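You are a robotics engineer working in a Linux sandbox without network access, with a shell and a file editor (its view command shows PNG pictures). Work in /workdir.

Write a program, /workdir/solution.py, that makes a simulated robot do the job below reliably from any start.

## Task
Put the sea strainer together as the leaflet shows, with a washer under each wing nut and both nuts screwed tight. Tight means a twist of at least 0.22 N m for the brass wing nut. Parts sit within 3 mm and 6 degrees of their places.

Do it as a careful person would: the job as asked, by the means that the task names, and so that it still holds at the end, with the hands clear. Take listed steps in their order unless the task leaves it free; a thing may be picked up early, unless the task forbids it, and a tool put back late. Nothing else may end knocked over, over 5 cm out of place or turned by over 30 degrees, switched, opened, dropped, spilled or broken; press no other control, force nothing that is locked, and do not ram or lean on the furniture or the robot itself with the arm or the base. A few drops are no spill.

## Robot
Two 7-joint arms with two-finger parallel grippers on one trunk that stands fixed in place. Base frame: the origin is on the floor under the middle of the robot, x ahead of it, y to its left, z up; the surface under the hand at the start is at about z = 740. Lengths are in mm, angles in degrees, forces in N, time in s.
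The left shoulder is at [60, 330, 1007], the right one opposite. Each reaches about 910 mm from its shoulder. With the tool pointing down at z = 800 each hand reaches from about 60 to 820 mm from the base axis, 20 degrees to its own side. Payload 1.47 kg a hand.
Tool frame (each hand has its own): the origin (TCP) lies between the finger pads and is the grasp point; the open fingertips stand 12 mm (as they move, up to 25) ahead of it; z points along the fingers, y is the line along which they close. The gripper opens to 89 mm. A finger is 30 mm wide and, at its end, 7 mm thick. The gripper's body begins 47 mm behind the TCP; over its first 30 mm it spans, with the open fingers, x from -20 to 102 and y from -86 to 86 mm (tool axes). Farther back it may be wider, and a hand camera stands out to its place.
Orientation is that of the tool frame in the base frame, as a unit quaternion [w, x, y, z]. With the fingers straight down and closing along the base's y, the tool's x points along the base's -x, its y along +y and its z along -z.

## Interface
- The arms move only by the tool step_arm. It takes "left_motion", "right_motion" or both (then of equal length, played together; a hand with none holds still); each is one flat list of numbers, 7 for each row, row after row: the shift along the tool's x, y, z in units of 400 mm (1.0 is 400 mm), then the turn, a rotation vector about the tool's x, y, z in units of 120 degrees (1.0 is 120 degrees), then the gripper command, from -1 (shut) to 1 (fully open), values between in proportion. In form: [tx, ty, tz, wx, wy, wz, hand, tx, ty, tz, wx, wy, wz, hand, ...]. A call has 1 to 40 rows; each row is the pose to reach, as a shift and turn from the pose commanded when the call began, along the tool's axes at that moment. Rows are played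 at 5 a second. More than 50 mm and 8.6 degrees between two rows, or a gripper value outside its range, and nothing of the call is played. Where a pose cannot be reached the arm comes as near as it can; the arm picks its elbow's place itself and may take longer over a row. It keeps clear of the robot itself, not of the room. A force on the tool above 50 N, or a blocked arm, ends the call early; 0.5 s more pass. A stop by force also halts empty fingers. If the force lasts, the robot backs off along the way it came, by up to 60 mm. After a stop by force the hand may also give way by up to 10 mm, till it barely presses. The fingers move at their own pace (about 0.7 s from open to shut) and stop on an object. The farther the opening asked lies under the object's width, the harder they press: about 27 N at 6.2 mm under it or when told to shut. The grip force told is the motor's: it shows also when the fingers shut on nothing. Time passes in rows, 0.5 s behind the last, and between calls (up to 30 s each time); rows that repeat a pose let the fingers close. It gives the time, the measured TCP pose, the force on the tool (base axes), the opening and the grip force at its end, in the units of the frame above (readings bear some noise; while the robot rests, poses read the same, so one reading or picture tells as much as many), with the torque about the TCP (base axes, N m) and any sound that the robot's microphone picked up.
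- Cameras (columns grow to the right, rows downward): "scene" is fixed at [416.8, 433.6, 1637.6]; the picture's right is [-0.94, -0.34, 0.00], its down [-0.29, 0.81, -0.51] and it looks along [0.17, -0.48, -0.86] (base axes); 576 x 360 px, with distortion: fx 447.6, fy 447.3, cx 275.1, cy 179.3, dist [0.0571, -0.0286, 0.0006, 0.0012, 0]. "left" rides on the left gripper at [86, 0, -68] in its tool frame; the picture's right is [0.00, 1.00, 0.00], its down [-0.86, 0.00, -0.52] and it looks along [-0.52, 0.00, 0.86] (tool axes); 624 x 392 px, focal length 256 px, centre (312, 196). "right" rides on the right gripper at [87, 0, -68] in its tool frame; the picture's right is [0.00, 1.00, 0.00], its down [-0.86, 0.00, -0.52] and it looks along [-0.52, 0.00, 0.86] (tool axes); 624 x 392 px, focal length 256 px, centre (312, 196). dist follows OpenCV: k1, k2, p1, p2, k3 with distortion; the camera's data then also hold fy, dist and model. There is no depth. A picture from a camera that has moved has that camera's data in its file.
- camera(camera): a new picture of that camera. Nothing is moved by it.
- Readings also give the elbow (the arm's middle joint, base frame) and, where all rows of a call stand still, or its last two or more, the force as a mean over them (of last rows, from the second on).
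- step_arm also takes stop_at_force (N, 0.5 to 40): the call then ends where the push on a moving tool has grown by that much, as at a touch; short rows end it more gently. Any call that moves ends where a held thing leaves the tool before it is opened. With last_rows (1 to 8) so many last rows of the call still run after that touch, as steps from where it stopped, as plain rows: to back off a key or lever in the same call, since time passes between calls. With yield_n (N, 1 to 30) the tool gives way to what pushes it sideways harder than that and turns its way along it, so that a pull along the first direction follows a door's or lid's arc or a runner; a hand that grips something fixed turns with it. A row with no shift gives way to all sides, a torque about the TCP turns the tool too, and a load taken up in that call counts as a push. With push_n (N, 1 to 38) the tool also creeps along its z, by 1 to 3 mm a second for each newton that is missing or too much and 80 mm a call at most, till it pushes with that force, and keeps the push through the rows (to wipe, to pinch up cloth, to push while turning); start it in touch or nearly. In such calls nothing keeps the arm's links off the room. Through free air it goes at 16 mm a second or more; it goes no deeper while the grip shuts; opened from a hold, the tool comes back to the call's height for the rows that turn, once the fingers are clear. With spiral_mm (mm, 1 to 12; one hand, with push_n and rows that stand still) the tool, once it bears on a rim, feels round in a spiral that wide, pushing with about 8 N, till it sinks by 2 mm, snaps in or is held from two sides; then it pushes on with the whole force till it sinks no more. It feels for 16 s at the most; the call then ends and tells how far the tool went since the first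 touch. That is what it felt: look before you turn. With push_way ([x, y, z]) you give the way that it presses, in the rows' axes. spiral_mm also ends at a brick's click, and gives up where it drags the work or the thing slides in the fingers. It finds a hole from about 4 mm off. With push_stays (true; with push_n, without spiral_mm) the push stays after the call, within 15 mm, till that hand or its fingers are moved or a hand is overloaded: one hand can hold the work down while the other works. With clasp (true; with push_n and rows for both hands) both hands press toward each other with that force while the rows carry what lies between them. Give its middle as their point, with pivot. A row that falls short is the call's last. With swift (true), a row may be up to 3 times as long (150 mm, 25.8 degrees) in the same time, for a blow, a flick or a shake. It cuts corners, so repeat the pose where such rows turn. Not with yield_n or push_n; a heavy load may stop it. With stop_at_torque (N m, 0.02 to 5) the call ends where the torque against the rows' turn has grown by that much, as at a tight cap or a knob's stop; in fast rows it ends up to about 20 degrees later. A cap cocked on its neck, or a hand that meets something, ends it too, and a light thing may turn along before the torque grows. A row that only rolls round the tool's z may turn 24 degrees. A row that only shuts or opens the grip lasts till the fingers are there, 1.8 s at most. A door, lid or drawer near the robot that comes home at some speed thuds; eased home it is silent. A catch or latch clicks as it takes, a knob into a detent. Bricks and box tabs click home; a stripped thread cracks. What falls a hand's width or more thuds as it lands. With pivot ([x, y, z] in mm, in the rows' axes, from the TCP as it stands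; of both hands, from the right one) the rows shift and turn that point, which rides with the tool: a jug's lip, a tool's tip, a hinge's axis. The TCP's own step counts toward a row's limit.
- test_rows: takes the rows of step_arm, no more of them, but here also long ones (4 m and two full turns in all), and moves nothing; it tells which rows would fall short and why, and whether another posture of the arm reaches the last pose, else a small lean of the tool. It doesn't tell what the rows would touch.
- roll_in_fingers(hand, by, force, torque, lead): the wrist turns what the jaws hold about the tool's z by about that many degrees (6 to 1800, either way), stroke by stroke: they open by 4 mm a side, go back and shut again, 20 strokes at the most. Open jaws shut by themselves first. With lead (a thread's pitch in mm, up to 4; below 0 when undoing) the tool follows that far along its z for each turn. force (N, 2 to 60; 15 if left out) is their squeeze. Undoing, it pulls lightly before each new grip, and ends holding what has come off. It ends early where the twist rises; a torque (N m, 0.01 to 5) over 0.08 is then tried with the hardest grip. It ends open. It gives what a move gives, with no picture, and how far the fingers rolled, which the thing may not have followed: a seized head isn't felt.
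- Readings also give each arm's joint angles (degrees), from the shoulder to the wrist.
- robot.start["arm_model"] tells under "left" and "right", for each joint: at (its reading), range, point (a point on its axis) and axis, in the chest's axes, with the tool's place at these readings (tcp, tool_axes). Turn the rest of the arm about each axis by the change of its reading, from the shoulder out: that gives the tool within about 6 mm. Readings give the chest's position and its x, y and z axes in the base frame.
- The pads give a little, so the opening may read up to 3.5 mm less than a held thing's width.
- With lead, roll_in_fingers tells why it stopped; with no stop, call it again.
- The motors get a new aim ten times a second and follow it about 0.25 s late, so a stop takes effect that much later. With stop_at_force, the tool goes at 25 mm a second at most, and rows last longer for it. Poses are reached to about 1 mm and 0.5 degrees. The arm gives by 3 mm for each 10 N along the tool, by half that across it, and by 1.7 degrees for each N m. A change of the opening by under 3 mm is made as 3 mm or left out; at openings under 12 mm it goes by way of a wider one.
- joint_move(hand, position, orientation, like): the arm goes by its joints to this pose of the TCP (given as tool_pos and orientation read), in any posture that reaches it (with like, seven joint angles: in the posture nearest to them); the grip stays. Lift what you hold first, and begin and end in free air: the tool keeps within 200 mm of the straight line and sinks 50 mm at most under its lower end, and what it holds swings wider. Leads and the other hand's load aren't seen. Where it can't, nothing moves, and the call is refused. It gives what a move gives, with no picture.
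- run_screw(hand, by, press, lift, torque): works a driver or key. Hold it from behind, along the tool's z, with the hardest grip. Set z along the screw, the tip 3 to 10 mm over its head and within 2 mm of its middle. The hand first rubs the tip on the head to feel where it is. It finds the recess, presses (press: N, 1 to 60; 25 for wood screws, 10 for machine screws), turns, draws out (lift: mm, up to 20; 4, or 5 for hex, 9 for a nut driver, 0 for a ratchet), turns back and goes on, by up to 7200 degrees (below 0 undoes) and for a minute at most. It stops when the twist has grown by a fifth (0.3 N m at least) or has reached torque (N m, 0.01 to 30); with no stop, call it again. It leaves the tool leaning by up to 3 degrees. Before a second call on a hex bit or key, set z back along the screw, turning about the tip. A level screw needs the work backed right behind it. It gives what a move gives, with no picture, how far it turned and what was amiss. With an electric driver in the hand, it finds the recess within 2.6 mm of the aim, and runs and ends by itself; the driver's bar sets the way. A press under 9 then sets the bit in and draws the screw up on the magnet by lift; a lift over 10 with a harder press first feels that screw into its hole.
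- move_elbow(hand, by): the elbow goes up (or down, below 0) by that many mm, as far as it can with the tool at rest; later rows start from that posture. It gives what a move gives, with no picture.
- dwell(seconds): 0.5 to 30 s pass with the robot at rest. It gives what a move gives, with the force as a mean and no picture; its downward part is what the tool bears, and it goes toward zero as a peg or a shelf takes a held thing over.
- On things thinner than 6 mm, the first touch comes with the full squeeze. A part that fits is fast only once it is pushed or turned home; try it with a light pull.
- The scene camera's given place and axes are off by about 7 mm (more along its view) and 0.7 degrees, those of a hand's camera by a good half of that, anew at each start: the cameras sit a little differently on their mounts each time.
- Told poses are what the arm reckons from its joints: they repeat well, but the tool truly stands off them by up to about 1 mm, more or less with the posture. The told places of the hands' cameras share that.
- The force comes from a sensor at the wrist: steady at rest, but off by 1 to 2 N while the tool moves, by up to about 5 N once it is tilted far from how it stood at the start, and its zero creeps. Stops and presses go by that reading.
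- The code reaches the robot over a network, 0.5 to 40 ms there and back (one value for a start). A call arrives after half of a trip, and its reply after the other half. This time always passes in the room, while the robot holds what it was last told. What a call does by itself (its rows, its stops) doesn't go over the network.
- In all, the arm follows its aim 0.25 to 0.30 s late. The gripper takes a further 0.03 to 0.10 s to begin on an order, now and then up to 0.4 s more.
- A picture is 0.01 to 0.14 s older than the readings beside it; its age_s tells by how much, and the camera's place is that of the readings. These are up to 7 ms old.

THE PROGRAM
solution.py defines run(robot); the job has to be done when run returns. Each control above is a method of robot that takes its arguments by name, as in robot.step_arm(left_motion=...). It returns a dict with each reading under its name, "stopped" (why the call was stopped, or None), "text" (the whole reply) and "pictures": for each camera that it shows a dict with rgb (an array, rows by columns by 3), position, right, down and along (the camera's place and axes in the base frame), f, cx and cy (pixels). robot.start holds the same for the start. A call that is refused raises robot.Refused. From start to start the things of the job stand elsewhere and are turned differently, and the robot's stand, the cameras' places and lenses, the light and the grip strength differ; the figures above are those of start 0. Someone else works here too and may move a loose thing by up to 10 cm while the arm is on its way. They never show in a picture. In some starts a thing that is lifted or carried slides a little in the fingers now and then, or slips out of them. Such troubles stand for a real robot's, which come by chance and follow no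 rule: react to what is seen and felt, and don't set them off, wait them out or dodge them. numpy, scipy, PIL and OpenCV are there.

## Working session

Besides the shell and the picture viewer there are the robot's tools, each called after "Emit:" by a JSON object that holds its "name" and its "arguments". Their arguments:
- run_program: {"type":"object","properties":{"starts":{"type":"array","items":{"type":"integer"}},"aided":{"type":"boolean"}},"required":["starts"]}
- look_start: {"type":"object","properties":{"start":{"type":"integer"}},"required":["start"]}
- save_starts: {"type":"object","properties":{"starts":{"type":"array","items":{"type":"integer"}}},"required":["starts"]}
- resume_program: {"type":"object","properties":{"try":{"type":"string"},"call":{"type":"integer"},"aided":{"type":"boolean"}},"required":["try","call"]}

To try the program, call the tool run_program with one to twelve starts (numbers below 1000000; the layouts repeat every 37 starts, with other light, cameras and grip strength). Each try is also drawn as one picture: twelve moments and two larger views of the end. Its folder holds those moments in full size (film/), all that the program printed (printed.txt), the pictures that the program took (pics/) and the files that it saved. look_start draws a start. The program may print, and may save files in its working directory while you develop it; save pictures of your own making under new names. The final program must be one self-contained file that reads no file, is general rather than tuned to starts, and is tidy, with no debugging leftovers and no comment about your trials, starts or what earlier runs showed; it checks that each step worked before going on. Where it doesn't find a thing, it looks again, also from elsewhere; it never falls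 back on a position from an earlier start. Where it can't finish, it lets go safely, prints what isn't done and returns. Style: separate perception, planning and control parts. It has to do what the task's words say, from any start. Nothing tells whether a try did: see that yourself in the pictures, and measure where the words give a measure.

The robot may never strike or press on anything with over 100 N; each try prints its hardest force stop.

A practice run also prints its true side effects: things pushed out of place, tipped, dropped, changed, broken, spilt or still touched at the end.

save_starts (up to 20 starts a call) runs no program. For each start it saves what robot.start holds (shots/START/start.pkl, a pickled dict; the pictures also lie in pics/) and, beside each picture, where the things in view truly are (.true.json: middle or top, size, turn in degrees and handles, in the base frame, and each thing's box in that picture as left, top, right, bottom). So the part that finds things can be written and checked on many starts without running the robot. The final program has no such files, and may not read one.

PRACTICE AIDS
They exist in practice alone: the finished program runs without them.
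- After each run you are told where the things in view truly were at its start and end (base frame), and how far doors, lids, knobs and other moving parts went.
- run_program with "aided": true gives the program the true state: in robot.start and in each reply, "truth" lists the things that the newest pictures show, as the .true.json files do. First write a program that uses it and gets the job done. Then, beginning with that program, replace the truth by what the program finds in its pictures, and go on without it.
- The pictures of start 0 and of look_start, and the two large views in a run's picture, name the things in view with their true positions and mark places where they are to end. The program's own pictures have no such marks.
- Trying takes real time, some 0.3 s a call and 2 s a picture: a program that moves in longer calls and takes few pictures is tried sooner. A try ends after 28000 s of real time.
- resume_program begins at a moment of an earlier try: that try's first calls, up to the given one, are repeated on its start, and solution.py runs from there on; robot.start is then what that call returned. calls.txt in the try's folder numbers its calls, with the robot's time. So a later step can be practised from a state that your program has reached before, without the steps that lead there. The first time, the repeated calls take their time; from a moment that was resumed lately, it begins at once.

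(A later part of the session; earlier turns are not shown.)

```bash
cd /workdir; sed -n 280,520p src/p5_job.py; cat dev/hook.py; cat build.py
```

```text
                except Setback:
                    pass
            if arm.load and not arm.holds():
                part, grip, width = arm.load
                arm.load = None
                part.put(arm.tool @ grip)
                part.forget()
                arm.set_gap(min(width + 16, FULLY_OPEN))
            if arm.load:
                raise Unfinished(f"the {arm.load.part.kind} could not be put down")

    # ---- putting a part in its place ----

    def line_up(self, arm, stud):
        """Holds the part over its seat; returns the tool pose that seats it, or None if the hand cannot."""
        world, part = self.world, arm.load.part
        rise = shift(z=HOVER_HEIGHT - SEAT_HEIGHT[part.kind] - RELEASE_HEIGHT.get(part.kind, 0.0))
        goal, offset = None, np.eye(4)
        for _ in range(5):
            def nearness(tools):
                return (0.03 if goal is None else 0.5) * abs(roll_of(arm.hand, tools) - arm.roll)

            tool, _ = best_seat_tool(world, Space(world, part), part.kind, stud, arm.load.grip, arm.gap + 10, arm.hand, nearness)
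            if tool is None:
                return None
            tool = offset @ tool
            if goal is None:
                if not self.travel(arm, rise @ tool):
                    return None
            else:
                step = inverse(rise @ goal) @ rise @ tool
                if norm(step[:3, 3]) < 2.5 and norm(rotation_vector(step)) < 2.5:
                    return tool
                arm.follow([[shift(z=4) @ rise @ tool], [rise @ tool]], 12.0)
            goal = tool
            offset = world.body_in(self.check_load(arm)) @ inverse(world.body)
        return goal

    def insert(self, arm, tool):
        """Lowers the held part to its seat, feeling for the way in if it catches; returns whether it got there."""
        kind = arm.load.part.kind
        entry = shift(z={"basket": 22.0, "seal": 7.0, "lid": 12.0}.get(kind, STUD_TOP + 2.5 - SEAT_HEIGHT[kind]
                                                                   - RELEASE_HEIGHT.get(kind, 0.0))) @ tool
        end = shift(z=0.0 if kind == "washer" else -3.0) @ tool
        allowed = {"yoke": 4.0, "washer": 5.0, "nut": 6.0}.get(kind, 3.0)
        arm.move(shift(z=arm.aim[2, 3] - tool[2, 3]) @ tool, 10.0)
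        if not arm.lower(entry, pace=4.5, last=1.0):
            arm.lower(end, pace=1.5, last=1.0)
        if arm.tool[2, 3] - tool[2, 3] > allowed and kind != "seal":
            arm.press([arm.aim] * 5, 5.0, spiral_mm=3.0)
        return arm.tool[2, 3] - tool[2, 3] < allowed

    def seat(self, arm, stud):
        """Puts the held part in its place; returns False if this grip does not allow it."""
        part = arm.load.part
        for _ in range(3):
            tool = self.line_up(arm, stud)
            if tool is None:
                return False
            if self.insert(arm, tool):
                break
            arm.move(shift(z=TABLE_Z + HOVER_HEIGHT + 4 - (arm.tool @ arm.load.grip)[2, 3]) @ arm.aim, 8.0)
            self.check_load(arm)
        else:
            raise Setback(f"the {part.kind} did not go into its place")
        if part.kind == "nut":
            arm.press(arm.spin_rows(min(200.0, arm.spare_turn), 12.0), 4.0)
        self.let_go(arm, 10.0 if part.kind == "seal" else 14.0)
        self.confirm(arm, part, stud)
        return True

    def confirm(self, arm, part, stud):
        """Looks whether a part that was let go sits in its place."""
        world, kind = self.world, part.kind
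        seat = world.seat(kind, stud)
        guess = seat @ turn(z=bearing((inverse(seat) @ part.pose)[:3, 0]))
        if kind == "nut":
            guess = shift(z=part.pose[2, 3] - seat[2, 3]) @ guess
        arm.move(shift(z=30) @ arm.aim, 15.0)
        arm.set_gap(FULLY_OPEN if kind != "seal" else arm.gap_aim)
        part.stud, views = stud, []
        part.put(guess)
        for further in (False, True):
            if further and not self.view_of(seat[:3, 3], 70.0, [arm.hand], 80.0 if arm.roll > 170 else 260.0):
                break
            views.append(arm.view())
            found, offset = world.on_seat(part, views, guess)
            if found.score > 0.4 and self._sits(kind, offset) and (further or kind != "seal"):
                part.state = SEATED
                part.put(seat @ offset if kind == "nut" else guess)
                return
        part.stud = None
        if found.score > KEPT_SCORE:
            part.put(found.pose, found.score, views)
        else:
            part.forget()
        raise Setback(f"the {kind} does not sit in its place")

    @staticmethod
    def _sits(kind, offset):
        aside, high, lean = {"seal": (2.2, 1.6, 1.8), "nut": (2.0, 13.0, 12.0), "washer": (2.0, 6.0, 15.0)}.get(kind, (3.0, 2.5, 4.0))
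        turned = abs(wrap(bearing(offset[:3, 0]), 180)) if kind == "basket" else 0.0
        return norm(offset[:2, 3]) < aside and -3 < offset[2, 3] < high and tilt(offset) < lean and turned < 6

    def install(self, kind, stud=None):
        """Gets one part from wherever it lies into its place."""
        for _ in range(20):
            try:
                plan = self.approach(kind, stud)
                arm = self.arms[plan.hand]
                self.take(plan)
                if not (plan.seats and self.seat(arm, stud)):
                    self.set_down(arm, stud)
            except Setback as setback:
                self.recover(setback)
            if self.world.seated(kind, stud):
                return
        raise Unfinished(f"the {kind} could not be put in its place")

    # ---- screwing the nuts down ----

    def measure_nut(self, arm, nut):
        """Finds a nut's height and the bearing of its wings; returns its height over its seat."""
        seat = self.world.seat("nut", nut.stud)
        view = arm.view()
        found, offset = self.world.on_seat(nut, [view], nut.pose)
        if found.score < 0.5:
            found, offset = max((self.world.on_seat(nut, [view], nut.pose @ turn(z=yaw)) for yaw in range(0, 180, 30)),
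                                key=lambda result: result[0].score)
        if found.score > 0.35:
            nut.put(seat @ shift(z=offset[2, 3]) @ turn(z=bearing(offset[:3, 0])))
        return nut.pose[2, 3] - seat[2, 3]

    def straddle(self, nut):
        """Brings the open fingers down on both sides of a nut's wings; returns the arm."""
        arm = self.arms[seating_hand(self.world, "nut", nut.stud)]
        for height in (14.0, 0.0):
            first = stroke_rolls(arm.hand)[0]
            wings = SIDE[arm.hand] * (bearing(nut.pose[:3, 0]) - bearing(nut.pose[:3, 3] - SHOULDER[arm.hand]))
            tool = fork_tool(arm.hand, nut.pose, first + wrap(wings - first + 45 * SIDE[arm.hand], 180) - 45 * SIDE[arm.hand])
            if tool is None or not self.travel(arm, shift(z=14.0) @ tool, FORK_CLEAR_GAP):
                raise Setback("a wing nut is out of reach")
            if height:
                self.measure_nut(arm, nut)
            elif arm.lower(tool, force=6.0):
                raise Setback("a finger met something over a wing nut")
        return arm

    def stroke(self, arm, nut, turning):
        """Half closes the fingers on a nut's wings, turns it by the given move, and opens them again."""
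        arm.set_gap(FORK_GAP)
        start, roll = arm.aim, arm.roll
        result = turning()
        turned = max(abs(arm.roll - roll) - FORK_PLAY, 0.0)
        sunk = shift(z=-turned / 360 * THREAD_PITCH)
        nut.put(sunk @ nut.pose @ turn(z=-turned))
        arm.move(sunk @ start @ turn(z=turned))
        arm.set_gap(FORK_CLEAR_GAP)
        return result

    def screw(self, stud, down_to, most=30):
        """Screws a nut down by half turns till it is that near its seat or snug; returns whether it is snug."""
        nut = self.world.seated("nut", stud)
        arm = self.straddle(nut)
        heights = [self.measure_nut(arm, nut)]
        while heights[-1] > down_to and len(heights) <= most:
            if len(heights) > 5 and heights[-6] - heights[-1] < 1.2:
                raise Setback("a wing nut does not go down its stud")
            if arm.spare_turn < 110:
                arm.play(arm.spin_rows(-180, 22.0))
            angle, pace = min(arm.spare_turn - 10, 180.0 + FORK_PLAY), 20.0 if heights[-1] > 0.3 else 6.0
            resisted = self.stroke(arm, nut, lambda: arm.play(
                arm.spin_rows(angle, pace, angle / 360 * THREAD_PITCH), stop_at_torque=SNUG_TWIST))
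            heights.append(self.measure_nut(arm, nut))
            if resisted and heights[-1] < 2.0:
                return True
            arm.move(shift(z=fork_tool(arm.hand, nut.pose, 170.0)[2, 3] - arm.aim[2, 3]) @ arm.aim)
        return False

    def tighten(self, stud):
        """Turns a snug nut on till it stands a twist well over the one that counts as tight."""
        nut = self.world.seated("nut", stud)
        arm = self.straddle(nut)
        self.tight.discard(stud)
        if not self.stroke(arm, nut, lambda: arm.wind_up(SNUG_TWIST, TIGHT_TWIST)):
            raise Setback("a wing nut is not tight yet")
        if abs(self.measure_nut(arm, nut)) > 3.5:
            raise Setback("a wing nut binds before it is down")
        self.tight.add(stud)

    def persist(self, step, *arguments):
        for _ in range(5):
            try:
                return step(*arguments)
            except Setback as setback:
                self.recover(setback)
        raise Unfinished("a wing nut could not be screwed down")

    def fasten(self):
        """Runs both nuts down, so that the yoke stays level, and then tightens them in turn."""
        for stud in STUDS:
            self.install("nut", stud)
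            self.persist(self.screw, stud, 0.3)
        for _ in range(12):
            higher = max(STUDS, key=lambda stud: self.world.seated("nut", stud).pose[2, 3])
            if self.persist(self.screw, higher, -5.0, 1):
                break
        for stud in (-higher, higher) * 2:
            self.persist(self.tighten, stud)

    # ---- the whole ----

    def assemble(self):
        self.survey()
        for kind in ("basket", "seal", "lid", "yoke"):
            self.install(kind)
        for stud in STUDS:
            self.install("washer", stud)
        self.fasten()

    def withdraw(self):
        self.free_hands()
        for arm in self.arms.values():
            self.park(arm)

    def left_undone(self):
        undone = [f"the {part.kind} is not in its place" for part in self.world.parts if part.state != SEATED]
        return undone + ["a wing nut is not tight"] * (2 - len(self.tight))


def run(robot):
    job = Job(robot)
    for step in (job.assemble, job.withdraw):
        try:
            step()
        except (Unfinished, Setback, robot.Refused) as trouble:
            print(f"Stopped: {trouble}.")
    undone = job.left_undone()
    print("Not done: " + "; ".join(undone) + "." if undone else "The strainer is put together and both nuts are tight.")
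# ---- development hook (not part of the final program) ----
import pickle as _pk, time as _time, traceback as _tb, os as _os, copy as _copy
np.set_printoptions(precision=1, suppress=True, linewidth=200)
_KIND={'strainer basket':'basket','lid seal':'seal','clear lid':'lid','lid yoke':'yoke','steel washer':'washer','brass wing nut':'nut'}
class _S: limit=1000; n=0; calls=0; truth=[]; job=None; t0=_time.time(); views=[]
_J=open('joints.txt','w')
def _p(*a): print(f'[{_S.calls}]',*a)
def _f(T): return f"{T[:3,3]} hd{float(heading_of(T)):.0f} ln{float(lean_of(T)):.0f}"
def _terr(kind,P):
    T=[t for t in _S.truth if _KIND.get(t['name'])==kind]
    m=apply(P,SHAPES[kind].middle);s=f'{m} tl{tilt(P):.0f}'
    if not T: return s
    t=min(T,key=lambda t:norm(m-t['centre']))
    yaw=bearing(P[:3,0])+(90 if kind in('yoke','basket') else 0)
    return s+f" | err{m-t['centre']} tl{t['tilt']}"+(f" dyaw{wrap(yaw-t['yaw'],180):.1f}" if kind in('yoke','basket','nut') else '')
class _Robot:
    def __init__(s,r): s._r=r; s.start=r.start; s.Refused=r.Refused
    def __getattr__(s,name):
        f=getattr(s._r,name)
        def g(**k):
            if _S.calls>_S.limit: raise RuntimeError('dev limit')
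            r=f(**k);_S.calls+=1
            if name=='camera': _S.truth=r.get('truth') or []
            else:
                x=[l for l in r['text'].split('\n') if l.startswith(('heard','the right tool went','the left tool went')) or 'fall short' in l]
                if r.get('stopped') and 'asked' not in r['stopped']: x.append('STOP '+r['stopped'])
                for h in HANDS:
                    if h+'_motion' in k and name=='step_arm': _J.write(repr((_S.calls,h,r[h+'_tool_pos'],r[h+'_orientation'],r[h+'_joint angles'],r[h+'_elbow']))+'\n');_J.flush()
                if x: _p('   ',' / '.join(x)[:260])
            return r
        return g
def _wrap(cls,name,after=None,before=None):
    f=getattr(cls,name)
    def g(s,*a,**k):
        if before: before(s,*a,**k)
        r=f(s,*a,**k)
        if after: after(r,s,*a,**k)
        return r
    setattr(cls,name,g)
def _flush():
    for v,d in _S.views:
        d['models']=_S.job.world.models() if _S.job else []; d['corr']=v.camera.correction; d['cal']=v.camera.calibrated; d['tint']=v.camera.table_colour
        _pk.dump(d,open(f"w{v.n:03d}.pkl",'wb'))
    _S.views=[]
_view=Arm.view
def _v(s,picture=None):
    _flush()
    pic=picture or s.robot.camera(camera=s.hand)['pictures'][s.hand]
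    v=_view(s,pic);v.n=_S.n;_S.n+=1
    _S.views.append((v,dict(pic=pic,hand=s.hand,tool=s.tool,gap=s.gap,truth=_S.truth,before=_S.job.world.models() if _S.job else [],load=s.load and (s.load.part.kind,s.load.grip),call=_S.calls)));return v
Arm.view=_v
def _snap(job,tag):
    _flush();_p('==',tag,'clock',max(a.readings['clock'] for a in job.arms.values()),'real %.0f'%(_time.time()-_S.t0),'cpu %.0f'%_time.process_time())
def _surv(r,s):
    w=s.world;_p('body',w.body[:3,3],'%.2f'%bearing(w.body[:3,0]),[(c.correction[:3,3],rotation_vector(c.correction).round(2).tolist()) for c in w.cameras.values()])
    _S.truth=list({(t['name'],tuple(t.get('centre',[0]))):t for t in s.arms['left'].robot.start.get('truth',[])}.values())
    for p in w.parts: _p('  ',p.kind,'MISSING' if p.pose is None else '%.2f '%p.score+_terr(p.kind,p.pose))
    np.savez_compressed('ground.npz',h=w.ground.height,s=w.ground.smooth,v=w.ground.viewed)
_wrap(Job,'survey',_surv)
_wrap(Job,'install',before=lambda s,*a:_snap(s,f'install {a}'))
_wrap(Job,'screw',before=lambda s,*a:_snap(s,f'screw {a}'))
_wrap(Job,'take',before=lambda s,p:_p('take',f'v{_S.n-1}',p.hand,_f(p.tool),'seats' if p.seats else 'DETOUR','w%.0f e%.0f'%(p.pinch.width,norm(p.entry[:3,3]-p.tool[:3,3])),'c%.0f'%p.cost,'sc%.2f'%p.part.score,_terr(p.part.kind,p.part.pose)))
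_wrap(World,'in_hand',lambda r,s,part,v,grip:_p('  held',f'v{v.n}','%.2f/%.1f'%(r.score,r.seen),'slid',(inverse(v.tool)@r.pose)[:3,3]-grip[:3,3],rotation_vector(inverse(v.tool)@r.pose@inverse(grip)),_terr(part.kind,r.pose)))
_wrap(World,'on_seat',lambda r,s,part,vs,g:_p('  on_seat',f'v{vs[-1].n}','%.2f/%.1f'%(r[0].score,r[0].seen),r[1][:3,3],_terr(part.kind,r[0].pose)))
_wrap(Job,'insert',lambda r,s,arm,tool:_p('  insert',r,_f(tool),'off',arm.tool[:3,3]-tool[:3,3],'F',arm.force,'gap',arm.gap))
_wrap(Job,'let_go',before=lambda s,arm,*a:_p('  let_go',_f(arm.tool),'gap',arm.gap,'F',arm.force))
_wrap(Job,'stroke',lambda r,s,arm,nut,t:r and _p('  stroke stop','roll %.0f'%arm.roll))
_wrap(Arm,'wind_up',lambda r,s,a,b:_p('  wind_up',r,s.twist,s.gap,s.squeeze,'roll %.0f'%s.roll),lambda s,a,b:_p('  wind from',s.twist,'roll %.0f'%s.roll))
_wrap(Arm,'untwist',lambda r,s,t:_p('  untwist',s.hand,_S.j,'->',s.joints),lambda s,t:setattr(_S,'j',s.joints))
_wrap(Job,'tighten',before=lambda s,*a:_snap(s,f'tighten {a}'))
_wrap(Arm,'set_gap',lambda r,s,g:g==0 and _p('  closed',s.gap,s.squeeze,'z',s.tool[2,3],'F',s.force))
_wrap(Job,'study',before=lambda s,p:_p('  study',p.kind))
_wrap(Part,'forget',before=lambda s:_p('  lost',s.kind,f'v{_S.n-1}',s.last_place))
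_run=run
def run(robot):
    init=Job.__init__
    def i2(s,r): init(s,r);_S.job=s
    Job.__init__=i2
    try: _run(_Robot(robot))
    except Exception: print(_tb.format_exc())
    _snap(_S.job,'end')
import glob,sys
s=''.join(open(f).read() for f in sorted(glob.glob('/workdir/src/p*.py')))
open('/workdir/dev/sol.py','w').write(s)
for f in sys.argv[1:]:
    if f!='final': s+='\n\n'+open(f).read()
if sys.argv[1:]: open('/workdir/solution.py','w').write(s)
```

```bash
cd /workdir; ls runs | tail -8; cat runs/028_start32/printed.txt | cut -c1-220 | head -190
```

```text
023_start8
024_start8
025_start32
026_start32
027_start32
028_start1
028_start2
028_start32
[3]   untwist right [ 20.1 -50.6 -26.  135.  -19.7  92.2 -95.1] -> [ -19.7  -43.3   -1.9  136.2   -1.3   87.  -118.4]
[19]   untwist left [ 36.  -57.2 -33.3 133.7 -27.4  97.7 145. ] -> [-23.4 -43.    0.6 135.9   0.2  87.3 109.8]
[31] body [570.5   9.8 740. ] -0.08 [(array([-1.6, -1.9,  3.1]), [-0.01, 0.12, -0.41]), (array([-2.2,  2.1, -5.7]), [-0.3, 0.12, 0.0])]
[31]    yoke 0.95 [ 690.6 -195.6  742.6] tl3 | err[ 0.6 -5.6 -7.4] tl4 dyaw-0.3
[31]    lid 0.88 [648.6 149.4 756.4] tl1 | err[ 1.6  0.4 -1.6] tl0
[31]    basket 0.72 [367.   84.2 782.2] tl0 | err[ 1.   0.2 -0.8] tl0 dyaw-0.9
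[31]    seal 0.85 [572.7 346.2 743.1] tl6 | err[ 1.7  2.2 -3.9] tl5
[31]    nut 0.86 [ 469.9 -269.4  748.2] tl76 | err[-0.1 -1.4 -0.8] tl90 dyaw-1.2
[31]    nut 0.85 [ 491.4 -135.9  747.5] tl83 | err[-0.6 -0.9 -1.5] tl90 dyaw1.0
[31]    washer 0.86 [ 585.2 -197.4  750.2] tl3 | err[0.2 0.6 1.2] tl0
[31]    washer 0.91 [ 582.9 -143.9  747.1] tl0 | err[-0.1 -0.9 -1.9] tl0
[31] == install ('basket',) clock 37.0 real 38 cpu 14
[37] take v11 right [365.7  83.3 834.1] hd-165 ln1 seats w8 e0 c4 sc0.76 [366.5  83.8 782.7] tl1 | err[ 0.5 -0.2 -0.3] tl0 dyaw0.3
[40]   closed 8.1 28.3 z 834.4 F [ 0.  -0.1  0.3]
[42]   held v12 0.60/0.7 slid [-0.8 -0.1  0.5] [0.3 0.1 0.8] [366.2  83.5 799.3] tl1 | err[ 0.2 -0.5 -0.7] tl0 dyaw-1.0
[44]     STOP stopped in row 7 (right hand): the held thing left the tool; the commanded pose is now the measured one
Trying again: the basket slipped out of the fingers.
[44]   lost basket v12 [439.3  58.  841.1]
[54] take v15 right [410.7  67.2 834.2] hd174 ln1 seats w8 e0 c0 sc0.70 [411.2  67.3 782.8] tl1 | err[ 1.2 -0.7 -0.2] tl0 dyaw-0.9
[57]   closed 8.1 27.8 z 834.0 F [-0.2 -0.1  0.1]
[59]   held v16 0.60/0.7 slid [ 4.  -0.3 -0.1] [0.1 4.1 0.2] [412.   66.7 798.4] tl5 | err[ 2.  -0.3 -0.6] tl0 dyaw0.2
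[62]   held v17 0.81/0.7 slid [-3.9 -0.1 -0. ] [-0.2 -3.2  0.3] [570.5  11.  909.4] tl3 | err[ 0.5 -1.  -0.6] tl5 dyaw-0.5
[64]   held v18 0.87/0.7 slid [ 0.5  0.2 -0.1] [0.  0.2 0.3] [571.8   8.6 909.4] tl1 | err[ 0.8 -0.4  0.4] tl2 dyaw-0.7
[68]     the right tool went since the first touch: [-0.6, 1.1, -0.8]
[68]   insert False [570.3   7.8 847.5] hd91 ln1 off [0.5 1.6 5.8] F [0.8 0.4 3.2] gap 8.1
[70]   held v19 0.80/0.7 slid [2.4 0.7 3.6] [-0.4  1.1  0.3] [571.1   9.4 907.8] tl2 | err[ 1.1 -1.6  1.8] tl0 dyaw-1.1
[73]   held v20 0.82/0.7 slid [-0.4 -0.2  1.3] [-0.   0.3  0.2] [570.3   9.4 907.5] tl0 | err[ 0.3 -0.6  0.5] tl2 dyaw-1.1
[76]   insert True [569.9   7.5 852.4] hd91 ln3 off [0.3 1.  1.6] F [-0.1  0.2  0.5] gap 8.1
[76]   let_go [570.2   8.5 854. ] hd91 ln3 gap 8.1 F [-0.1  0.2  0.5]
[80]   on_seat v21 0.79/0.7 [ 0.6 -3.9  0.1] [570.8   8.5 796.5] tl4 | err[ 0.8 -2.5 -0.5] tl0 dyaw-1.4
[84]   on_seat v22 0.74/0.7 [-0.1  1.5  0.4] [570.6  10.1 796.7] tl0 | err[ 0.6 -0.9 -0.3] tl0 dyaw0.1
[84] == install ('seal',) clock 129.4 real 96 cpu 18
[92] take v24 left [604.4 325.5 771.7] hd-120 ln5 seats w10 e0 c1 sc0.85 [571.1 344.5 745.3] tl5 | err[ 0.1  0.5 -1.7] tl5
Trying again: a finger met something over the seal.
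[101] take v26 left [589.6 310.8 771.7] hd-150 ln5 seats w10 e0 c5 sc0.96 [571.2 344.6 745.7] tl5 | err[ 0.2  0.6 -1.3] tl5
Trying again: a finger met something over the seal.
[110] take v28 left [609.8 345.8 771.5] hd-90 ln5 seats w10 e0 c9 sc0.96 [571.2 344.5 745.8] tl5 | err[ 0.2  0.5 -1.2] tl5
[113]   closed 10.3 28.5 z 771.6 F [0.1 0.2 0. ]
[115]   held v29 0.97/0.8 slid [ 1.3 -0.2  0.1] [ 0.2 -0.6  0.6] [571.  345.4 761.8] tl6 | err[ 0.   0.4 -1.2] tl5
[118]   held v30 0.96/0.8 slid [ 0.   0.  -0.3] [ 0.2 -0.1  0.7] [571.4   8.6 867.3] tl0 | err[ 0.4  0.6 -0.7] tl1
[121]   insert True [605.8  -9.3 848.8] hd-119 ln1 off [0.7 0.  0.7] F [ 0.2 -0.3  0.3] gap 10.3
[121]   let_go [606.5  -9.3 849.5] hd-119 ln1 gap 10.3 F [ 0.2 -0.3  0.3]
[125]   on_seat v31 0.86/0.8 [ 1.6 -0.   0.2] [571.9  10.3 821.9] tl1 | err[ 0.9  0.3 -0.1] tl0
[130]   on_seat v32 0.86/0.8 [ 1.3  0.4 -0.2] [572.   10.  821.6] tl1 | err[ 1.  -0.  -0.4] tl0
[130] == install ('lid',) clock 178.0 real 131 cpu 21
[136] take v34 left [648.1 149.9 779.2] hd60 ln1 seats w50 e0 c0 sc0.94 [648.2 149.7 757.7] tl1 | err[ 1.2  0.7 -0.3] tl0
[139]   closed 48.3 28.2 z 779.0 F [ 0.  -0.1 -0.1]
[141]   held v35 0.97/0.8 slid [ 1.1 -0.3 -0.1] [-0.2  0.1  0.9] [647.5 149.  774. ] tl0 | err[ 0.5 -0.  -0. ] tl0
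[144]   held v36 0.96/0.8 slid [-0.5  0.1 -0.1] [-0.   0.2  0. ] [571.   11.3 884. ] tl0 | err[-0.   0.3  0. ] tl0
[147]   insert True [570.7  10.5 855.7] hd46 ln0 off [ 0.6 -0.1  0.5] F [ 0.5 -0.1 -0.1] gap 48.3
[147]   let_go [571.3  10.4 856.2] hd46 ln1 gap 48.3 F [ 0.5 -0.1 -0.1]
[151]   on_seat v37 0.99/1.0 [0.8 0.2 0.1] [571.2   9.7 834.7] tl0 | err[ 0.2 -0.3 -0.3] tl0
[151] == install ('yoke',) clock 199.3 real 152 cpu 22
[159] take v39 right [ 690.1 -192.3  763.8] hd-67 ln4 seats w70 e0 c0 sc0.94 [ 690.  -191.3  748.4] tl4 | err[-0.  -1.3 -1.6] tl4 dyaw-0.4
[162]   closed 69.9 28.5 z 764.0 F [ 0.  -0.1  0.2]
[164]   held v40 0.95/0.9 slid [ 0.1 -0.2 -0.2] [ 0.3 -0.3 -0.2] [ 689.7 -191.6  765.6] tl4 | err[ 0.7 -1.6 -1.4] tl4 dyaw-0.4
[167]   held v41 0.97/0.9 slid [-0.5  0.1  4.6] [-0.2  0.2 -2.9] [570.2  10.6 865.7] tl0 | err[ 0.2 -1.4 -1.3] tl1 dyaw-0.7
[169]   held v42 0.97/0.9 slid [0.1 0.1 0.3] [-0.1 -0.1 -0.1] [570.9   8.4 870.8] tl0 | err[-0.1 -1.6 -1.2] tl0 dyaw-0.4
[172]   insert True [570.3   8.6 855.5] hd-94 ln0 off [ 0.6 -0.1 -1.1] F [-0.2  0.1 -1.5] gap 69.9
[172]   let_go [570.9   8.5 854.4] hd-94 ln0 gap 69.9 F [-0.2  0.1 -1.5]
[176]   on_seat v43 0.92/0.8 [ 0.7  0.  -1.3] [570.9   8.7 833.8] tl0 | err[-0.1 -1.3 -1.2] tl0 dyaw-0.3
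[176] == install ('washer', 1) clock 229.5 real 176 cpu 23
[182] take v45 right [ 584.  -199.2  769.7] hd180 ln3 seats w24 e0 c0 sc0.93 [ 585.2 -198.9  749.1] tl3 | err[ 0.2 -0.9  0.1] tl0
[185]   closed 23.9 28.2 z 769.6 F [-0.2  0.2  0.2]
[187]   held v46 0.92/0.9 slid [-0.5  0.1  0.4] [-0.4 -2.7 -0.2] [ 585.1 -199.2  764.4] tl1 | err[ 0.1 -0.2 -0.6] tl2
[190]   held v47 0.95/0.9 slid [-1.2 -0.2  0.4] [-0.1  0.9 -0.3] [572.1  77.3 866.7] tl1 | err[ 0.1 -1.7 -1.3] tl2
[193]   insert True [570.6  77.7 868.1] hd-91 ln2 off [ 0.1 -0.9  0.8] F [-0.2 -0.1 -0.1] gap 23.9
[193]   let_go [570.7  76.8 868.9] hd-90 ln2 gap 23.9 F [-0.2 -0.1 -0.1]
[197]   on_seat v48 0.94/0.8 [-0.3  0.2  0.2] [569.9  76.7 840. ] tl1 | err[-0.1 -1.3 -0. ] tl0
[197] == install ('washer', -1) clock 252.3 real 197 cpu 25
[203] take v50 right [ 582.  -143.1  769.5] hd180 ln3 seats w24 e0 c25 sc0.93 [ 583.  -143.2  748.9] tl3 | err[ 0.  -0.2 -0.1] tl0
[206]   closed 23.7 27.8 z 769.4 F [-0.3 -0.1  0.2]
[208]   held v51 0.90/0.9 slid [ 0.1 -0.2  0.2] [ 0.2 -2.3  0.7] [ 583.3 -142.9  765.2] tl1 | err[ 0.3 -0.9 -0.8] tl1
[211]   held v52 0.90/0.9 slid [-1.   0.3  0.2] [0.5 1.2 0.8] [570.8 -59.  866.7] tl1 | err[ 0.8 -1.  -0.3] tl1
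[214]   insert True [569.8 -58.8 868. ] hd-89 ln1 off [-0.1  0.1  0.4] F [ 0.5 -0.2  0.7] gap 23.7
[214]   let_go [569.7 -58.7 868.4] hd-88 ln2 gap 23.7 F [ 0.5 -0.2  0.7]
[218]   on_seat v53 0.95/0.8 [ 0.2 -0.1 -1. ] [570.5 -59.1 839. ] tl1 | err[ 0.5 -1.1 -1. ] tl0
[218] == install ('nut', 1) clock 276.1 real 216 cpu 27
[224] take v55 right [ 470.7 -267.1  768.4] hd-101 ln16 DETOUR w39 e0 c96 sc0.89 [ 470.  -270.9  748.3] tl77 | err[-0.  -2.9 -0.7] tl90 dyaw-1.0
[227]   closed 39.1 27.1 z 768.7 F [-0.1  0.3  0.5]
[229]   held v56 0.98/0.9 slid [-0.3 -0.2 -1.9] [ -0.5 -13.2   1. ] [ 470.1 -271.1  766.3] tl89 | err[-0.9 -2.1 -0.7] tl90 dyaw-0.6
[232]   let_go [422.4 -84.2 765.4] hd-60 ln58 gap 39.1 F [-0.4  0.8  0.3]
[240] take v58 right [414.4 -73.1 765.7] hd-151 ln0 seats w18 e0 c0 sc0.91 [414.3 -73.2 748.7] tl0 | err[-0.7 -1.2 -2.3] tl0 dyaw-0.6
[243]   closed 17.9 27.6 z 765.2 F [0.1 0.2 1.2]
[245]   held v59 0.95/0.8 slid [-1.2  0.1 -0.2] [-0.1 -2.2 -0.3] [412.8 -74.1 766.6] tl3 | err[-1.2 -1.1 -2.4] tl0 dyaw-0.4
[249]   held v60 0.89/0.8 slid [-0.  -0.2 -0.1] [ 0.2 -1.   0.3] [570.9  77.3 879.4] tl1 | err[ 1.9 -1.7 -2.6] tl3 dyaw-0.4
[253]     the right tool went since the first touch: [2.2, -1.3, -10.8] / STOP stopped in row 5 (right hand): it sank and bears again, or is held from two sides; the commanded pose is now the measured one
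[253]   insert True [570.   77.4 874.1] hd-45 ln3 off [ 1.6 -1.2 -0.8] F [0.6 0.6 1.1] gap 17.9
[254]   let_go [571.   76.6 871.8] hd115 ln3 gap 17.9 F [-1.6  1.9  2.4]
[258]   on_seat v61 0.88/0.9 [0.2 0.4 5.8] [570.4  77.9 857.7] tl1 | err[ 0.4 -0.1 -1.3] tl0 dyaw-0.0
[258] == screw (1, 0.3) clock 330.5 real 254 cpu 30
[261]   untwist right [ 23.2 -51.3 -27.6 134.5 -21.   93.4 128.6] -> [-23.1 -43.    0.2 135.9   0.2  87.2 101.6]
[264]   on_seat v62 0.88/0.9 [-0.2  0.1  5.2] [570.3  78.5 857.3] tl2 | err[ 0.3  0.5 -1.7] tl0 dyaw-0.3
[268]   on_seat v63 0.92/0.9 [-0.1  0.2  5.5] [570.6  78.1 857.4] tl1 | err[ 0.6  0.1 -1.6] tl0 dyaw0.3
[273]   on_seat v64 0.93/0.9 [ 0.1 -0.1  5.1] [570.7  77.8 857.2] tl1 | err[ 0.7 -0.2 -0.8] tl0 dyaw-0.2
[280]   on_seat v65 0.91/0.9 [ 0.1 -0.   4.5] [570.7  77.7 856.6] tl1 | err[ 0.7 -0.3 -1.4] tl0 dyaw0.0
[287]   on_seat v66 0.93/0.9 [ 0.  -0.1  4. ] [570.5  77.9 855.9] tl0 | err[ 0.5 -0.1 -1.1] tl0 dyaw-0.6
[294]   on_seat v67 0.91/0.9 [ 0.  -0.1  3.4] [570.6  77.7 855.5] tl1 | err[ 0.6 -0.3 -1.5] tl0 dyaw0.3
[301]   on_seat v68 0.90/0.9 [ 0.1 -0.   2.8] [570.5  77.9 854.7] tl0 | err[ 0.5 -0.1 -1.3] tl0 dyaw0.1
[308]   on_seat v69 0.92/0.9 [-0.  -0.2  2.2] [570.5  78.1 854.2] tl0 | err[ 0.5  0.1 -0.8] tl0 dyaw-0.6
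[315]   on_seat v70 0.91/0.9 [-0.1 -0.2  1.8] [570.6  77.8 853.9] tl0 | err[ 0.6 -0.2 -1.1] tl0 dyaw-0.4
[322]   on_seat v71 0.90/0.9 [ 0.1 -0.1  0.9] [570.6  77.9 853. ] tl1 | err[ 0.6 -0.1 -1. ] tl0 dyaw-0.9
[329]   on_seat v72 0.90/0.9 [ 0.  -0.1  0.3] [570.5  78.  852.4] tl0 | err[ 0.5  0.  -0.6] tl0 dyaw-0.5
[336]   on_seat v73 0.93/0.8 [-0.1 -0.2 -0.3] [570.4  77.7 851.9] tl0 | err[ 0.4 -0.3 -1.1] tl0 dyaw-0.2
[337] == install ('nut', -1) clock 438.8 real 310 cpu 31
[344] take v75 left [ 488.8 -137.9  767.6] hd41 ln16 DETOUR w39 e0 c110 sc0.93 [ 491.8 -135.3  748.9] tl90 | err[-0.2 -0.3 -0.1] tl90 dyaw-0.9
[347]   closed 39.1 27.5 z 768.0 F [-0.7  0.2  2.2]
[349]   held v76 0.96/0.9 slid [-0.6  0.1  0.1] [-0.4 -0.7 -0.9] [ 492.5 -135.1  764.5] tl90 | err[ 0.5 -0.1 -0.5] tl90 dyaw-1.1
[353]   let_go [380.9 -12.6 765.9] hd60 ln58 gap 39.1 F [ 0.   2.1 -0.5]
[361] take v78 left [374.6 -23.9 766.7] hd150 ln2 seats w18 e0 c0 sc0.92 [374.1 -23.4 749.7] tl2 | err[ 0.1  0.6 -1.3] tl0 dyaw-0.8
[364]   closed 17.9 28.1 z 765.8 F [-0.4 -0.8  2.6]
[366]   held v79 0.98/0.8 slid [-0.  -0.6 -0.1] [-0.2 -0.2 -0.2] [374.2 -22.5 767.3] tl2 | err[ 0.2  0.5 -1.7] tl0 dyaw-0.7
[369]   held v80 0.97/0.8 slid [ 0.2  0.3 -0.1] [-0.1  0.4  0.1] [571.3 -58.4 877. ] tl1 | err[ 0.3  0.6 -1. ] tl2 dyaw-0.2
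[373]     the left tool went since the first touch: [-0.5, 0.7, -9.4] / STOP stopped in row 5 (left hand): it sank and bears again, or is held from two sides; the commanded pose is now the measured one
[373]   insert True [571.5 -57.3 873.8] hd-135 ln0 off [-0.6 -0.1  0.4] F [ 0.2 -0.2 -0.1] gap 17.9
[374]   let_go [569.2 -58.5 873.4] hd24 ln1 gap 17.9 F [-3.6  0.4  3.2]
[378]   on_seat v81 0.89/0.9 [-0.  -0.2  5.9] [570.6 -58.2 857.9] tl1 | err[ 0.6 -0.2 -1.1] tl0 dyaw0.2
[378] == screw (-1, 0.3) clock 493.0 real 345 cpu 33
[383]   on_seat v82 0.90/0.9 [-0.1  0.2  5.9] [570.2 -59.  857.6] tl1 | err[ 0.2 -1.  -1.4] tl0 dyaw0.2
[387]   on_seat v83 0.88/0.9 [-0.3 -0.   5.9] [570.  -58.8 857.8] tl1 | err[ 0.  -0.8 -1.2] tl0 dyaw-0.2
[392]   on_seat v84 0.76/0.9 [-0.  -0.   5.6] [570.7 -58.5 857.4] tl1 | err[ 0.7 -0.5 -0.6] tl0 dyaw1.3
[399]   on_seat v85 0.79/0.9 [ 0.1 -0.3  5.5] [570.8 -58.6 857.2] tl2 | err[ 0.8 -0.6 -0.8] tl0 dyaw0.9
[406]   on_seat v86 0.77/0.9 [ 0.  -0.1  4.6] [570.8 -58.4 856.3] tl0 | err[ 0.8 -0.4 -0.7] tl0 dyaw0.9
[413]   on_seat v87 0.78/0.9 [ 0.2 -0.   4. ] [570.7 -58.4 855.7] tl1 | err[ 0.7 -0.4 -0.3] tl0 dyaw0.2
[420]   on_seat v88 0.80/0.9 [0.2 0.1 3. ] [570.7 -58.3 854.7] tl0 | err[ 0.7 -0.3 -1.3] tl0 dyaw0.4
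[427]   on_seat v89 0.79/0.9 [0.2 0.1 2.6] [570.7 -58.2 854.4] tl1 | err[ 0.7 -0.2 -0.6] tl0 dyaw-0.2
[434]   on_seat v90 0.79/0.9 [0.2 0.1 1.9] [570.8 -58.3 853.6] tl0 | err[ 0.8 -0.3 -1.4] tl0 dyaw1.5
[441]   on_seat v91 0.77/0.9 [ 0.1 -0.   1.1] [570.9 -58.1 852.9] tl0 | err[ 0.9 -0.1 -1.1] tl0 dyaw0.9
[448]   on_seat v92 0.75/0.9 [0.3 0.1 0.6] [570.4 -58.2 852.4] tl1 | err[ 0.4 -0.2 -0.6] tl0 dyaw-0.4
[455]   on_seat v93 0.77/0.9 [0.4 0.1 0.2] [570.7 -58.2 851.9] tl1 | err[ 0.7 -0.2 -1.1] tl0 dyaw-0.2
[456] == screw (-1, -5.0, 1) clock 598.8 real 400 cpu 34
[460]   on_seat v94 0.85/0.8 [-0.1 -0.3 -0.4] [570.  -59.5 851.6] tl1 | err[-0.  -1.5 -1.4] tl0 dyaw0.9
[464]   on_seat v95 0.80/0.8 [-0.1 -0.7 -0.8] [570.1 -59.4 851.3] tl2 | err[ 0.1 -1.4 -1.7] tl0 dyaw0.3
[470]   on_seat v96 0.79/0.8 [ 0.2  0.1 -0.6] [570.9 -58.3 851.1] tl0 | err[ 0.9 -0.3 -0.9] tl0 dyaw1.0
[471] == screw (1, -5.0, 1) clock 620.4 real 414 cpu 34
[477]   on_seat v97 0.89/0.9 [-0.3  0.1 -0. ] [570.4  78.2 851.9] tl1 | err[ 0.4  0.2 -1.1] tl0 dyaw-0.8
[481]   on_seat v98 0.93/0.9 [-0.  -0.   0.2] [570.8  78.4 852.1] tl0 | err[ 0.8  0.4 -0.9] tl0 dyaw-0.1
[487]   on_seat v99 0.94/0.8 [ 0.1 -0.2 -1. ] [570.5  77.7 851. ] tl1 | err[ 0.5 -0.3 -1. ] tl0 dyaw-0.0
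[488] == screw (-1, -5.0, 1) clock 645.8 real 435 cpu 34
[495]   on_seat v100 0.87/0.8 [-0.3 -0.3 -0.9] [570.3 -59.5 851.2] tl0 | err[ 0.3 -1.5 -0.8] tl0 dyaw-0.1
[499]   on_seat v101 0.86/0.8 [-0.3 -0.4 -1. ] [570.2 -59.4 851.2] tl0 | err[ 0.2 -1.4 -0.8] tl0 dyaw-0.5
[502]     STOP stopped in row 2 (right hand): the held thing left the tool; the commanded pose is now the measured one
[504]   stroke stop roll 181
[505]   on_seat v102 0.88/0.8 [-0.3  0.  -1.2] [570.  -58.8 850.8] tl1 | err[ 0.  -0.8 -1.2] tl0 dyaw0.5
[505] == tighten (1,) clock 668.9 real 450 cpu 35
[509]   untwist right [ 31.7 -54.9 -31.1 133.9 -25.2  96.4  33.2] -> [-24.4 -43.    1.2 135.9   0.8  87.2   0.3]
[512]   on_seat v103 0.91/0.8 [-0.   0.1 -0.6] [570.5  78.6 851.3] tl0 | err[ 0.5  0.6 -0.7] tl0 dyaw0.2
[515]   untwist left [-87.6 -60.6  34.9 133.5  30.8 100.5   5.4] -> [-22.5 -43.2  -0.2 136.1   0.1  87.   45.6]
[519]   wind from 0.01 roll 225
[543]     STOP stopped in row 2 (left hand): the held thing left the tool; the commanded pose is now the measured one
[552]   wind_up True 0.5 14.7 15.5 roll 56
[553]     STOP stopped in row 3 (left hand): the held thing left the tool; the commanded pose is now the measured one
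[555]   stroke stop roll 72
[556]   on_seat v104 0.93/0.8 [-0.1  0.1 -1.4] [570.7  78.  850.6] tl0 | err[ 0.7 -0.  -1.4] tl0 dyaw-0.7
[556] == tighten (-1,) clock 731.6 real 513 cpu 35
[561]   on_seat v105 0.90/0.8 [-0.2 -0.1 -1.1] [569.9 -59.2 850.8] tl1 | err[-0.1 -1.2 -1.2] tl0 dyaw-0.3
[565]   wind from 0.01 roll 195
[575]   wind_up True 0.5 14.7 16.1 roll 248
[576]     STOP stopped in row 3 (right hand): the held thing left the tool; the commanded pose is now the measured one
[578]   stroke stop roll 231
[579]   on_seat v106 0.84/0.8 [-0.3  0.1 -1. ] [569.9 -58.5 850.8] tl1 | err[-0.1 -0.5 -1.2] tl0 dyaw-0.6
[579] == tighten (1,) clock 757.7 real 533 cpu 35
[585]   on_seat v107 0.88/0.8 [-0.4 -0.1 -1.4] [570.1  78.1 850.4] tl1 | err[ 0.1  0.1 -1.6] tl0 dyaw-0.1
[588]   untwist left [-84.1 -59.1  33.6 134.7  29.4  98.5  35.8] -> [-23.  -43.    0.1 135.8   0.1  87.3  73.6]
[592]   wind from 0.01 roll 254
[617]     STOP stopped in row 2 (left hand): the held thing left the tool; the commanded pose is now the measured one
[623]     STOP stopped in row 2 (left hand): the held thing left the tool; the commanded pose is now the measured one
[648]     STOP stopped in row 2 (left hand): the held thing left the tool; the commanded pose is now the measured one
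[649]   wind_up False 0.12 9.9 7.4 roll 24
[650]     STOP stopped in row 3 (left hand): the held thing left the tool; the commanded pose is now the measured one
Trying again: a wing nut is not tight yet.
[652] == tighten (1,) clock 844.4 real 637 cpu 36
Trying again: the left arm fell short of its pose.
[655] == tighten (1,) clock 850.2 real 639 cpu 36
Trying again: the left arm fell short of its pose.
[657] == tighten (1,) clock 850.9 real 639 cpu 36
Trying again: the left arm fell short of its pose.
[659] == tighten (1,) clock 851.7 real 640 cpu 36
Trying again: the left arm fell short of its pose.
Stopped: a wing nut could not be screwed down.
Not done: a wing nut is not tight.
[663] == end clock 855.4 real 641 cpu 36
```

```bash
cd /workdir; cat dev/ed.py dev/ut.py dev/show.py; cat runs/028_start1/printed.txt | cut -c1-220 | head -70
```

```text
def sub(p,a,b):
    p='/workdir/'+p;s=open(p).read();assert s.count(a)==1,(p,s.count(a),a);open(p,'w').write(s.replace(a,b))
def between(p,a,b,new):
    p='/workdir/'+p;s=open(p).read();i=s.index(a);j=s.index(b,i) if b else len(s);open(p,'w').write(s[:i]+new+s[j:])
import sys,pickle,json,glob,time,os; sys.path[:0]=['/workdir/dev']
from sol import *
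np.set_printoptions(precision=1,suppress=True,linewidth=200)
KIND={'strainer basket':'basket','lid seal':'seal','clear lid':'lid','lid yoke':'yoke','steel washer':'washer','brass wing nut':'nut'}
def toolpose(st,h):
    q=st[h+'_orientation'];return pose(Rotation.from_quat([q[1],q[2],q[3],q[0]]).as_matrix(),st[h+'_tool_pos'])
def draw(view,models,scale=1.5,txt=None):
    im=cv2.resize(view.rgb[...,::-1].astype(np.uint8),None,fx=scale,fy=scale,interpolation=cv2.INTER_CUBIC)
    lab=paint(view,models,(-.5+.5/scale,)*2,np.array(im.shape[1::-1]),scale)
    e=(lab!=np.roll(lab,1,0))|(lab!=np.roll(lab,1,1));im[e]=(0,0,255)
    f=cv2.resize(view.fingers.astype(np.uint8),im.shape[1::-1]);im[(f!=np.roll(f,1,0))|(f!=np.roll(f,1,1))]=(0,255,0)
    if txt: cv2.putText(im,txt,(4,16),0,.55,(255,0,255),2)
    return im
def sheet(ims,cols,out='/workdir/v/m.png'):
    ims=list(ims)
    while len(ims)%cols: ims.append(ims[0]*0)
    cv2.imwrite(out,np.vstack([np.hstack(ims[i:i+cols]) for i in range(0,len(ims),cols)]))
def mid(k,P): return apply(P,SHAPES[k].middle)
def rundir(tag): return sorted(glob.glob(f'/workdir/runs/{tag}*'))[-1]
def loadview(run,n,cam=None):
    d=pickle.load(open(f'{rundir(run)}/w{n:03d}.pkl','rb'))
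    if cam is None:
        cam=Camera();cam.correction=d['corr'];cam.calibrated=d['cal'];cam.table_colour=d['tint']
    v=View(d['pic'],cam,d['tool'],d['gap']);v.d=d;v.n=n;return v
def terr(kind,P,truth):
    T=[t for t in truth if KIND.get(t['name'])==kind];m=mid(kind,P);s=f'{m} tl{tilt(P):.0f}'
    if not T: return s
    t=min(T,key=lambda t:norm(m-t['centre']));yaw=bearing(P[:3,0])+(90 if kind in('yoke','basket') else 0)
    return s+f" | err{m-t['centre']} tl{t['tilt']}"+(f" dyaw{wrap(yaw-t['yaw'],180):.1f}" if kind in('yoke','basket','nut') else '')
def rebuild(run,n,first=0):
    w=World();cams={}
    last=loadview(run,n)
    for i in range(n,first-1,-1):
        d=pickle.load(open(f'{rundir(run)}/w{i:03d}.pkl','rb'))
        if d['hand'] not in cams:
            c=Camera();c.correction=d['corr'];c.calibrated=d['cal'];c.table_colour=d['tint'];cams[d['hand']]=c
        v=loadview(run,i,cams[d['hand']])
        if i<10 or not d['load']: w.ground.carve(v,d['models'] if i>9 else loadview(run,10).d['before'])
    M=last.d['models'];w.body=M[0][1];free=list(w.parts)
    for k,P in M[1:]:
        p=next(p for p in free if p.kind==k);free.remove(p);p.put(P)
    return w
def mapim(w,sp=None):
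    sp=sp or Space(w);h=sp.heights
    im=cv2.applyColorMap(np.clip(h/275*255,0,255).astype(np.uint8),cv2.COLORMAP_JET)
    sm=cv2.resize(w.ground.smooth.astype(np.uint8),None,fx=2,fy=2,interpolation=0)>0
    im[(h==0)&sm]=(200,200,200);low=cv2.resize(w.ground.height,None,fx=2,fy=2,interpolation=0);im[(h==0)&(low>0)]=(0,120,0)
    return cv2.resize(im[::-1,::-1],None,fx=2,fy=2,interpolation=0)
# show.py run cols scale n... ; suffix r = raw, z = zoom on the middle
from ut import *
run,cols,sc=sys.argv[1],int(sys.argv[2]),float(sys.argv[3]);ims=[]
for a in sys.argv[4:]:
    n=int(a.rstrip('rzb'));v=loadview(run,n);M=[] if 'r' in a else v.d['before' if 'b' in a else 'models']
    if 'z' in a:
        im=draw(v,M,2*sc);h,w=im.shape[:2];im=im[int(h*.27):,w//4:][:int(392*sc),:int(624*sc)].copy();cv2.putText(im,a,(4,16),0,.55,(255,0,255),2)
    else: im=draw(v,M,sc,f"{a} {v.d['hand']} c{v.d['call']}")[:int(392*sc),:int(624*sc)]
    ims.append(im)
sheet(ims,cols)
[3]   untwist right [ 33.8 -56.5 -32.2 134.  -26.5  97.  -86.2] -> [ -19.4  -43.2   -2.   136.    -1.5   87.2 -118.3]
[21]   untwist left [ 19.6 -50.6 -26.1 135.5 -19.5  91.7 134.3] -> [-23.2 -43.3   0.5 136.1   0.2  87.  109.8]
[33] body [731.1  -8.8 740. ] 179.95 [(array([-3.8, -0.7,  0.6]), [-0.11, -0.18, 0.08]), (array([-0.1,  0.4,  2.3]), [0.46, -0.08, 0.37])]
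[33]    yoke 0.89 [625.8 215.  746.3] tl2 | err[ 1.8  4.  -5.7] tl0 dyaw-0.2
[33]    lid 0.77 [ 725.9 -171.1  759.7] tl2 | err[1.9 2.9 1.7] tl0
[33]    basket 0.73 [586.1 -41.7 782.4] tl1 | err[ 2.1  1.3 -0.6] tl0 dyaw-0.2
[33]    seal 0.85 [ 670.3 -296.6  748.5] tl1 | err[ 3.3  3.4 -1.5] tl0
[33]    nut 0.77 [527.   96.3 747.2] tl90 | err[ 2.   1.3 -1.8] tl90 dyaw-0.9
[33]    nut 0.85 [561.9  36.1 748.4] tl92 | err[ 0.9  1.1 -0.6] tl90 dyaw-0.2
[33]    washer 0.65 [715.9 190.3 753.2] tl1 | err[ 0.9 -7.7  4.2] tl0
[33]    washer 0.70 [717.  135.5 754.9] tl1 | err[ 0.  -7.5  5.9] tl0
[33] == install ('basket',) clock 38.7 real 40 cpu 13
[39] take v11 right [583.5 -41.  832.5] hd-179 ln1 DETOUR w8 e0 c90 sc0.73 [584.6 -41.  781.1] tl1 | err[ 0.6  2.  -1.9] tl0 dyaw-1.0
[42]   closed 8.1 26.4 z 832.3 F [-0.2 -0.1  0. ]
[44]   held v12 0.67/0.7 slid [-6.3 -0.3  0.2] [-0.9 -4.3  0.1] [582.4 -40.1 798.6] tl3 | err[-2.6  0.9 -2.4] tl0 dyaw0.1
[47]   let_go [ 511.6 -345.2  833.9] hd60 ln5 gap 8.1 F [ 0.  -0.2  0. ]
[56] take v14 right [ 508.2 -351.6  835.5] hd-122 ln34 seats w8 e0 c50 sc0.67 [ 507.6 -352.3  781.8] tl1 | err[-2.4 -1.3 -1.2] tl0 dyaw-1.9
[59]   closed 8.1 26.1 z 835.0 F [-0.1 -0.2  0.1]
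[61]   held v15 0.84/0.9 slid [-0.9 -0.6 -0. ] [0.1 0.3 0.6] [ 506.5 -352.7  800.1] tl1 | err[-2.5 -2.7 -0.9] tl0 dyaw-1.3
[65]   held v16 0.87/0.9 slid [ 0.7 -0.4 -1.3] [-0.2  0.8 -0.1] [733.1 -11.4 910.8] tl0 | err[ 1.1  2.6 -0.2] tl2 dyaw-0.8
[68]   insert True [729.1 -11.5 848.5] hd90 ln36 off [-0.4  1.2  1.5] F [-0.4 -0.3  0.7] gap 8.1
[68]   let_go [728.7 -10.3 850. ] hd91 ln36 gap 8.1 F [-0.4 -0.3  0.7]
[72]   on_seat v17 0.83/0.2 [0.8 0.5 0. ] [730.8  -7.8 796.9] tl0 | err[ 1.8  1.2 -0.1] tl0 dyaw0.9
[72] == install ('seal',) clock 107.4 real 82 cpu 17
[79] take v19 right [ 706.9 -310.7  775.3] hd75 ln17 seats w10 e0 c12 sc0.84 [ 668.3 -300.   748.8] tl1 | err[ 1.3  0.  -1.2] tl0
[82]   closed 7.1 26.8 z 776.0 F [ 0.4 -0.1  0.5]
[84]   held v20 0.95/0.7 slid [-1.3 -0.1 -0.4] [-0.6 -0.4 -2.5] [ 669.  -298.5  764.7] tl0 | err[ 2.   0.5 -2.3] tl0
[88]   held v21 0.94/0.7 slid [0.6 0.5 0.4] [ 0.1  0.2 -0.8] [730.3  -9.2 867. ] tl0 | err[-0.7  0.8 -2. ] tl0
[91]   insert True [696.5  14.  853.2] hd-123 ln16 off [ 0.2 -0.4 -0.9] F [0.3 0.2 2.3] gap 7.1
[91]   let_go [696.7  13.6 852.3] hd-123 ln16 gap 7.1 F [0.3 0.2 2.3]
[95]   on_seat v22 0.93/0.6 [ 0.4 -0.7 -0.6] [729.3  -8.6 820.9] tl1 | err[-0.7  0.4 -1.1] tl0
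[98]   on_seat v23 0.71/0.9 [ 1.8  0.3 -0.5] [729.4  -8.3 820.9] tl4 | err[-0.6  0.7 -1.1] tl0
Trying again: the seal does not sit in its place.
[113]   untwist right [ 18.3 -49.3 -25.5 134.8 -18.8  91.4 -13. ] -> [-20.7 -43.1  -1.3 136.   -0.7  87.  -35. ]
Trying again: no hand got a good way to the seal.
[159] take v37 right [691.2   5.8 845.3] hd-111 ln16 seats w10 e0 c20 sc0.85 [729.1  -8.9 819.8] tl1 | err[-0.9  0.1 -2.2] tl0
[162]   closed 13.3 26.2 z 846.5 F [2.9 0.5 0.3]
Trying again: the right arm fell short of its pose.
[165]     STOP stopped in row 3 (right hand): the force on the tool passed its limit at 55 N (the readings are from after the stop); the commanded pose is now the measured one
[165]   lost seal v37 [733.5 -13.1 835.3]
[166]     STOP stopped in row 1 (right hand): the force on the tool passed its limit at 50 N (the readings are from after the stop); the commanded pose is now the measured one
Stopped: the right arm was stopped: stopped in row 1 (right hand): the force on the tool passed its limit at 50 N (the readings are from after the stop); the commanded pose is now the measured one.
Not done: the yoke is not in its place; the lid is not in its place; the seal is not in its place; the nut is not in its place; the nut is not in its place; the washer is not in its place; the washer is not in its place;
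[169] == end clock 243.2 real 177 cpu 33
```

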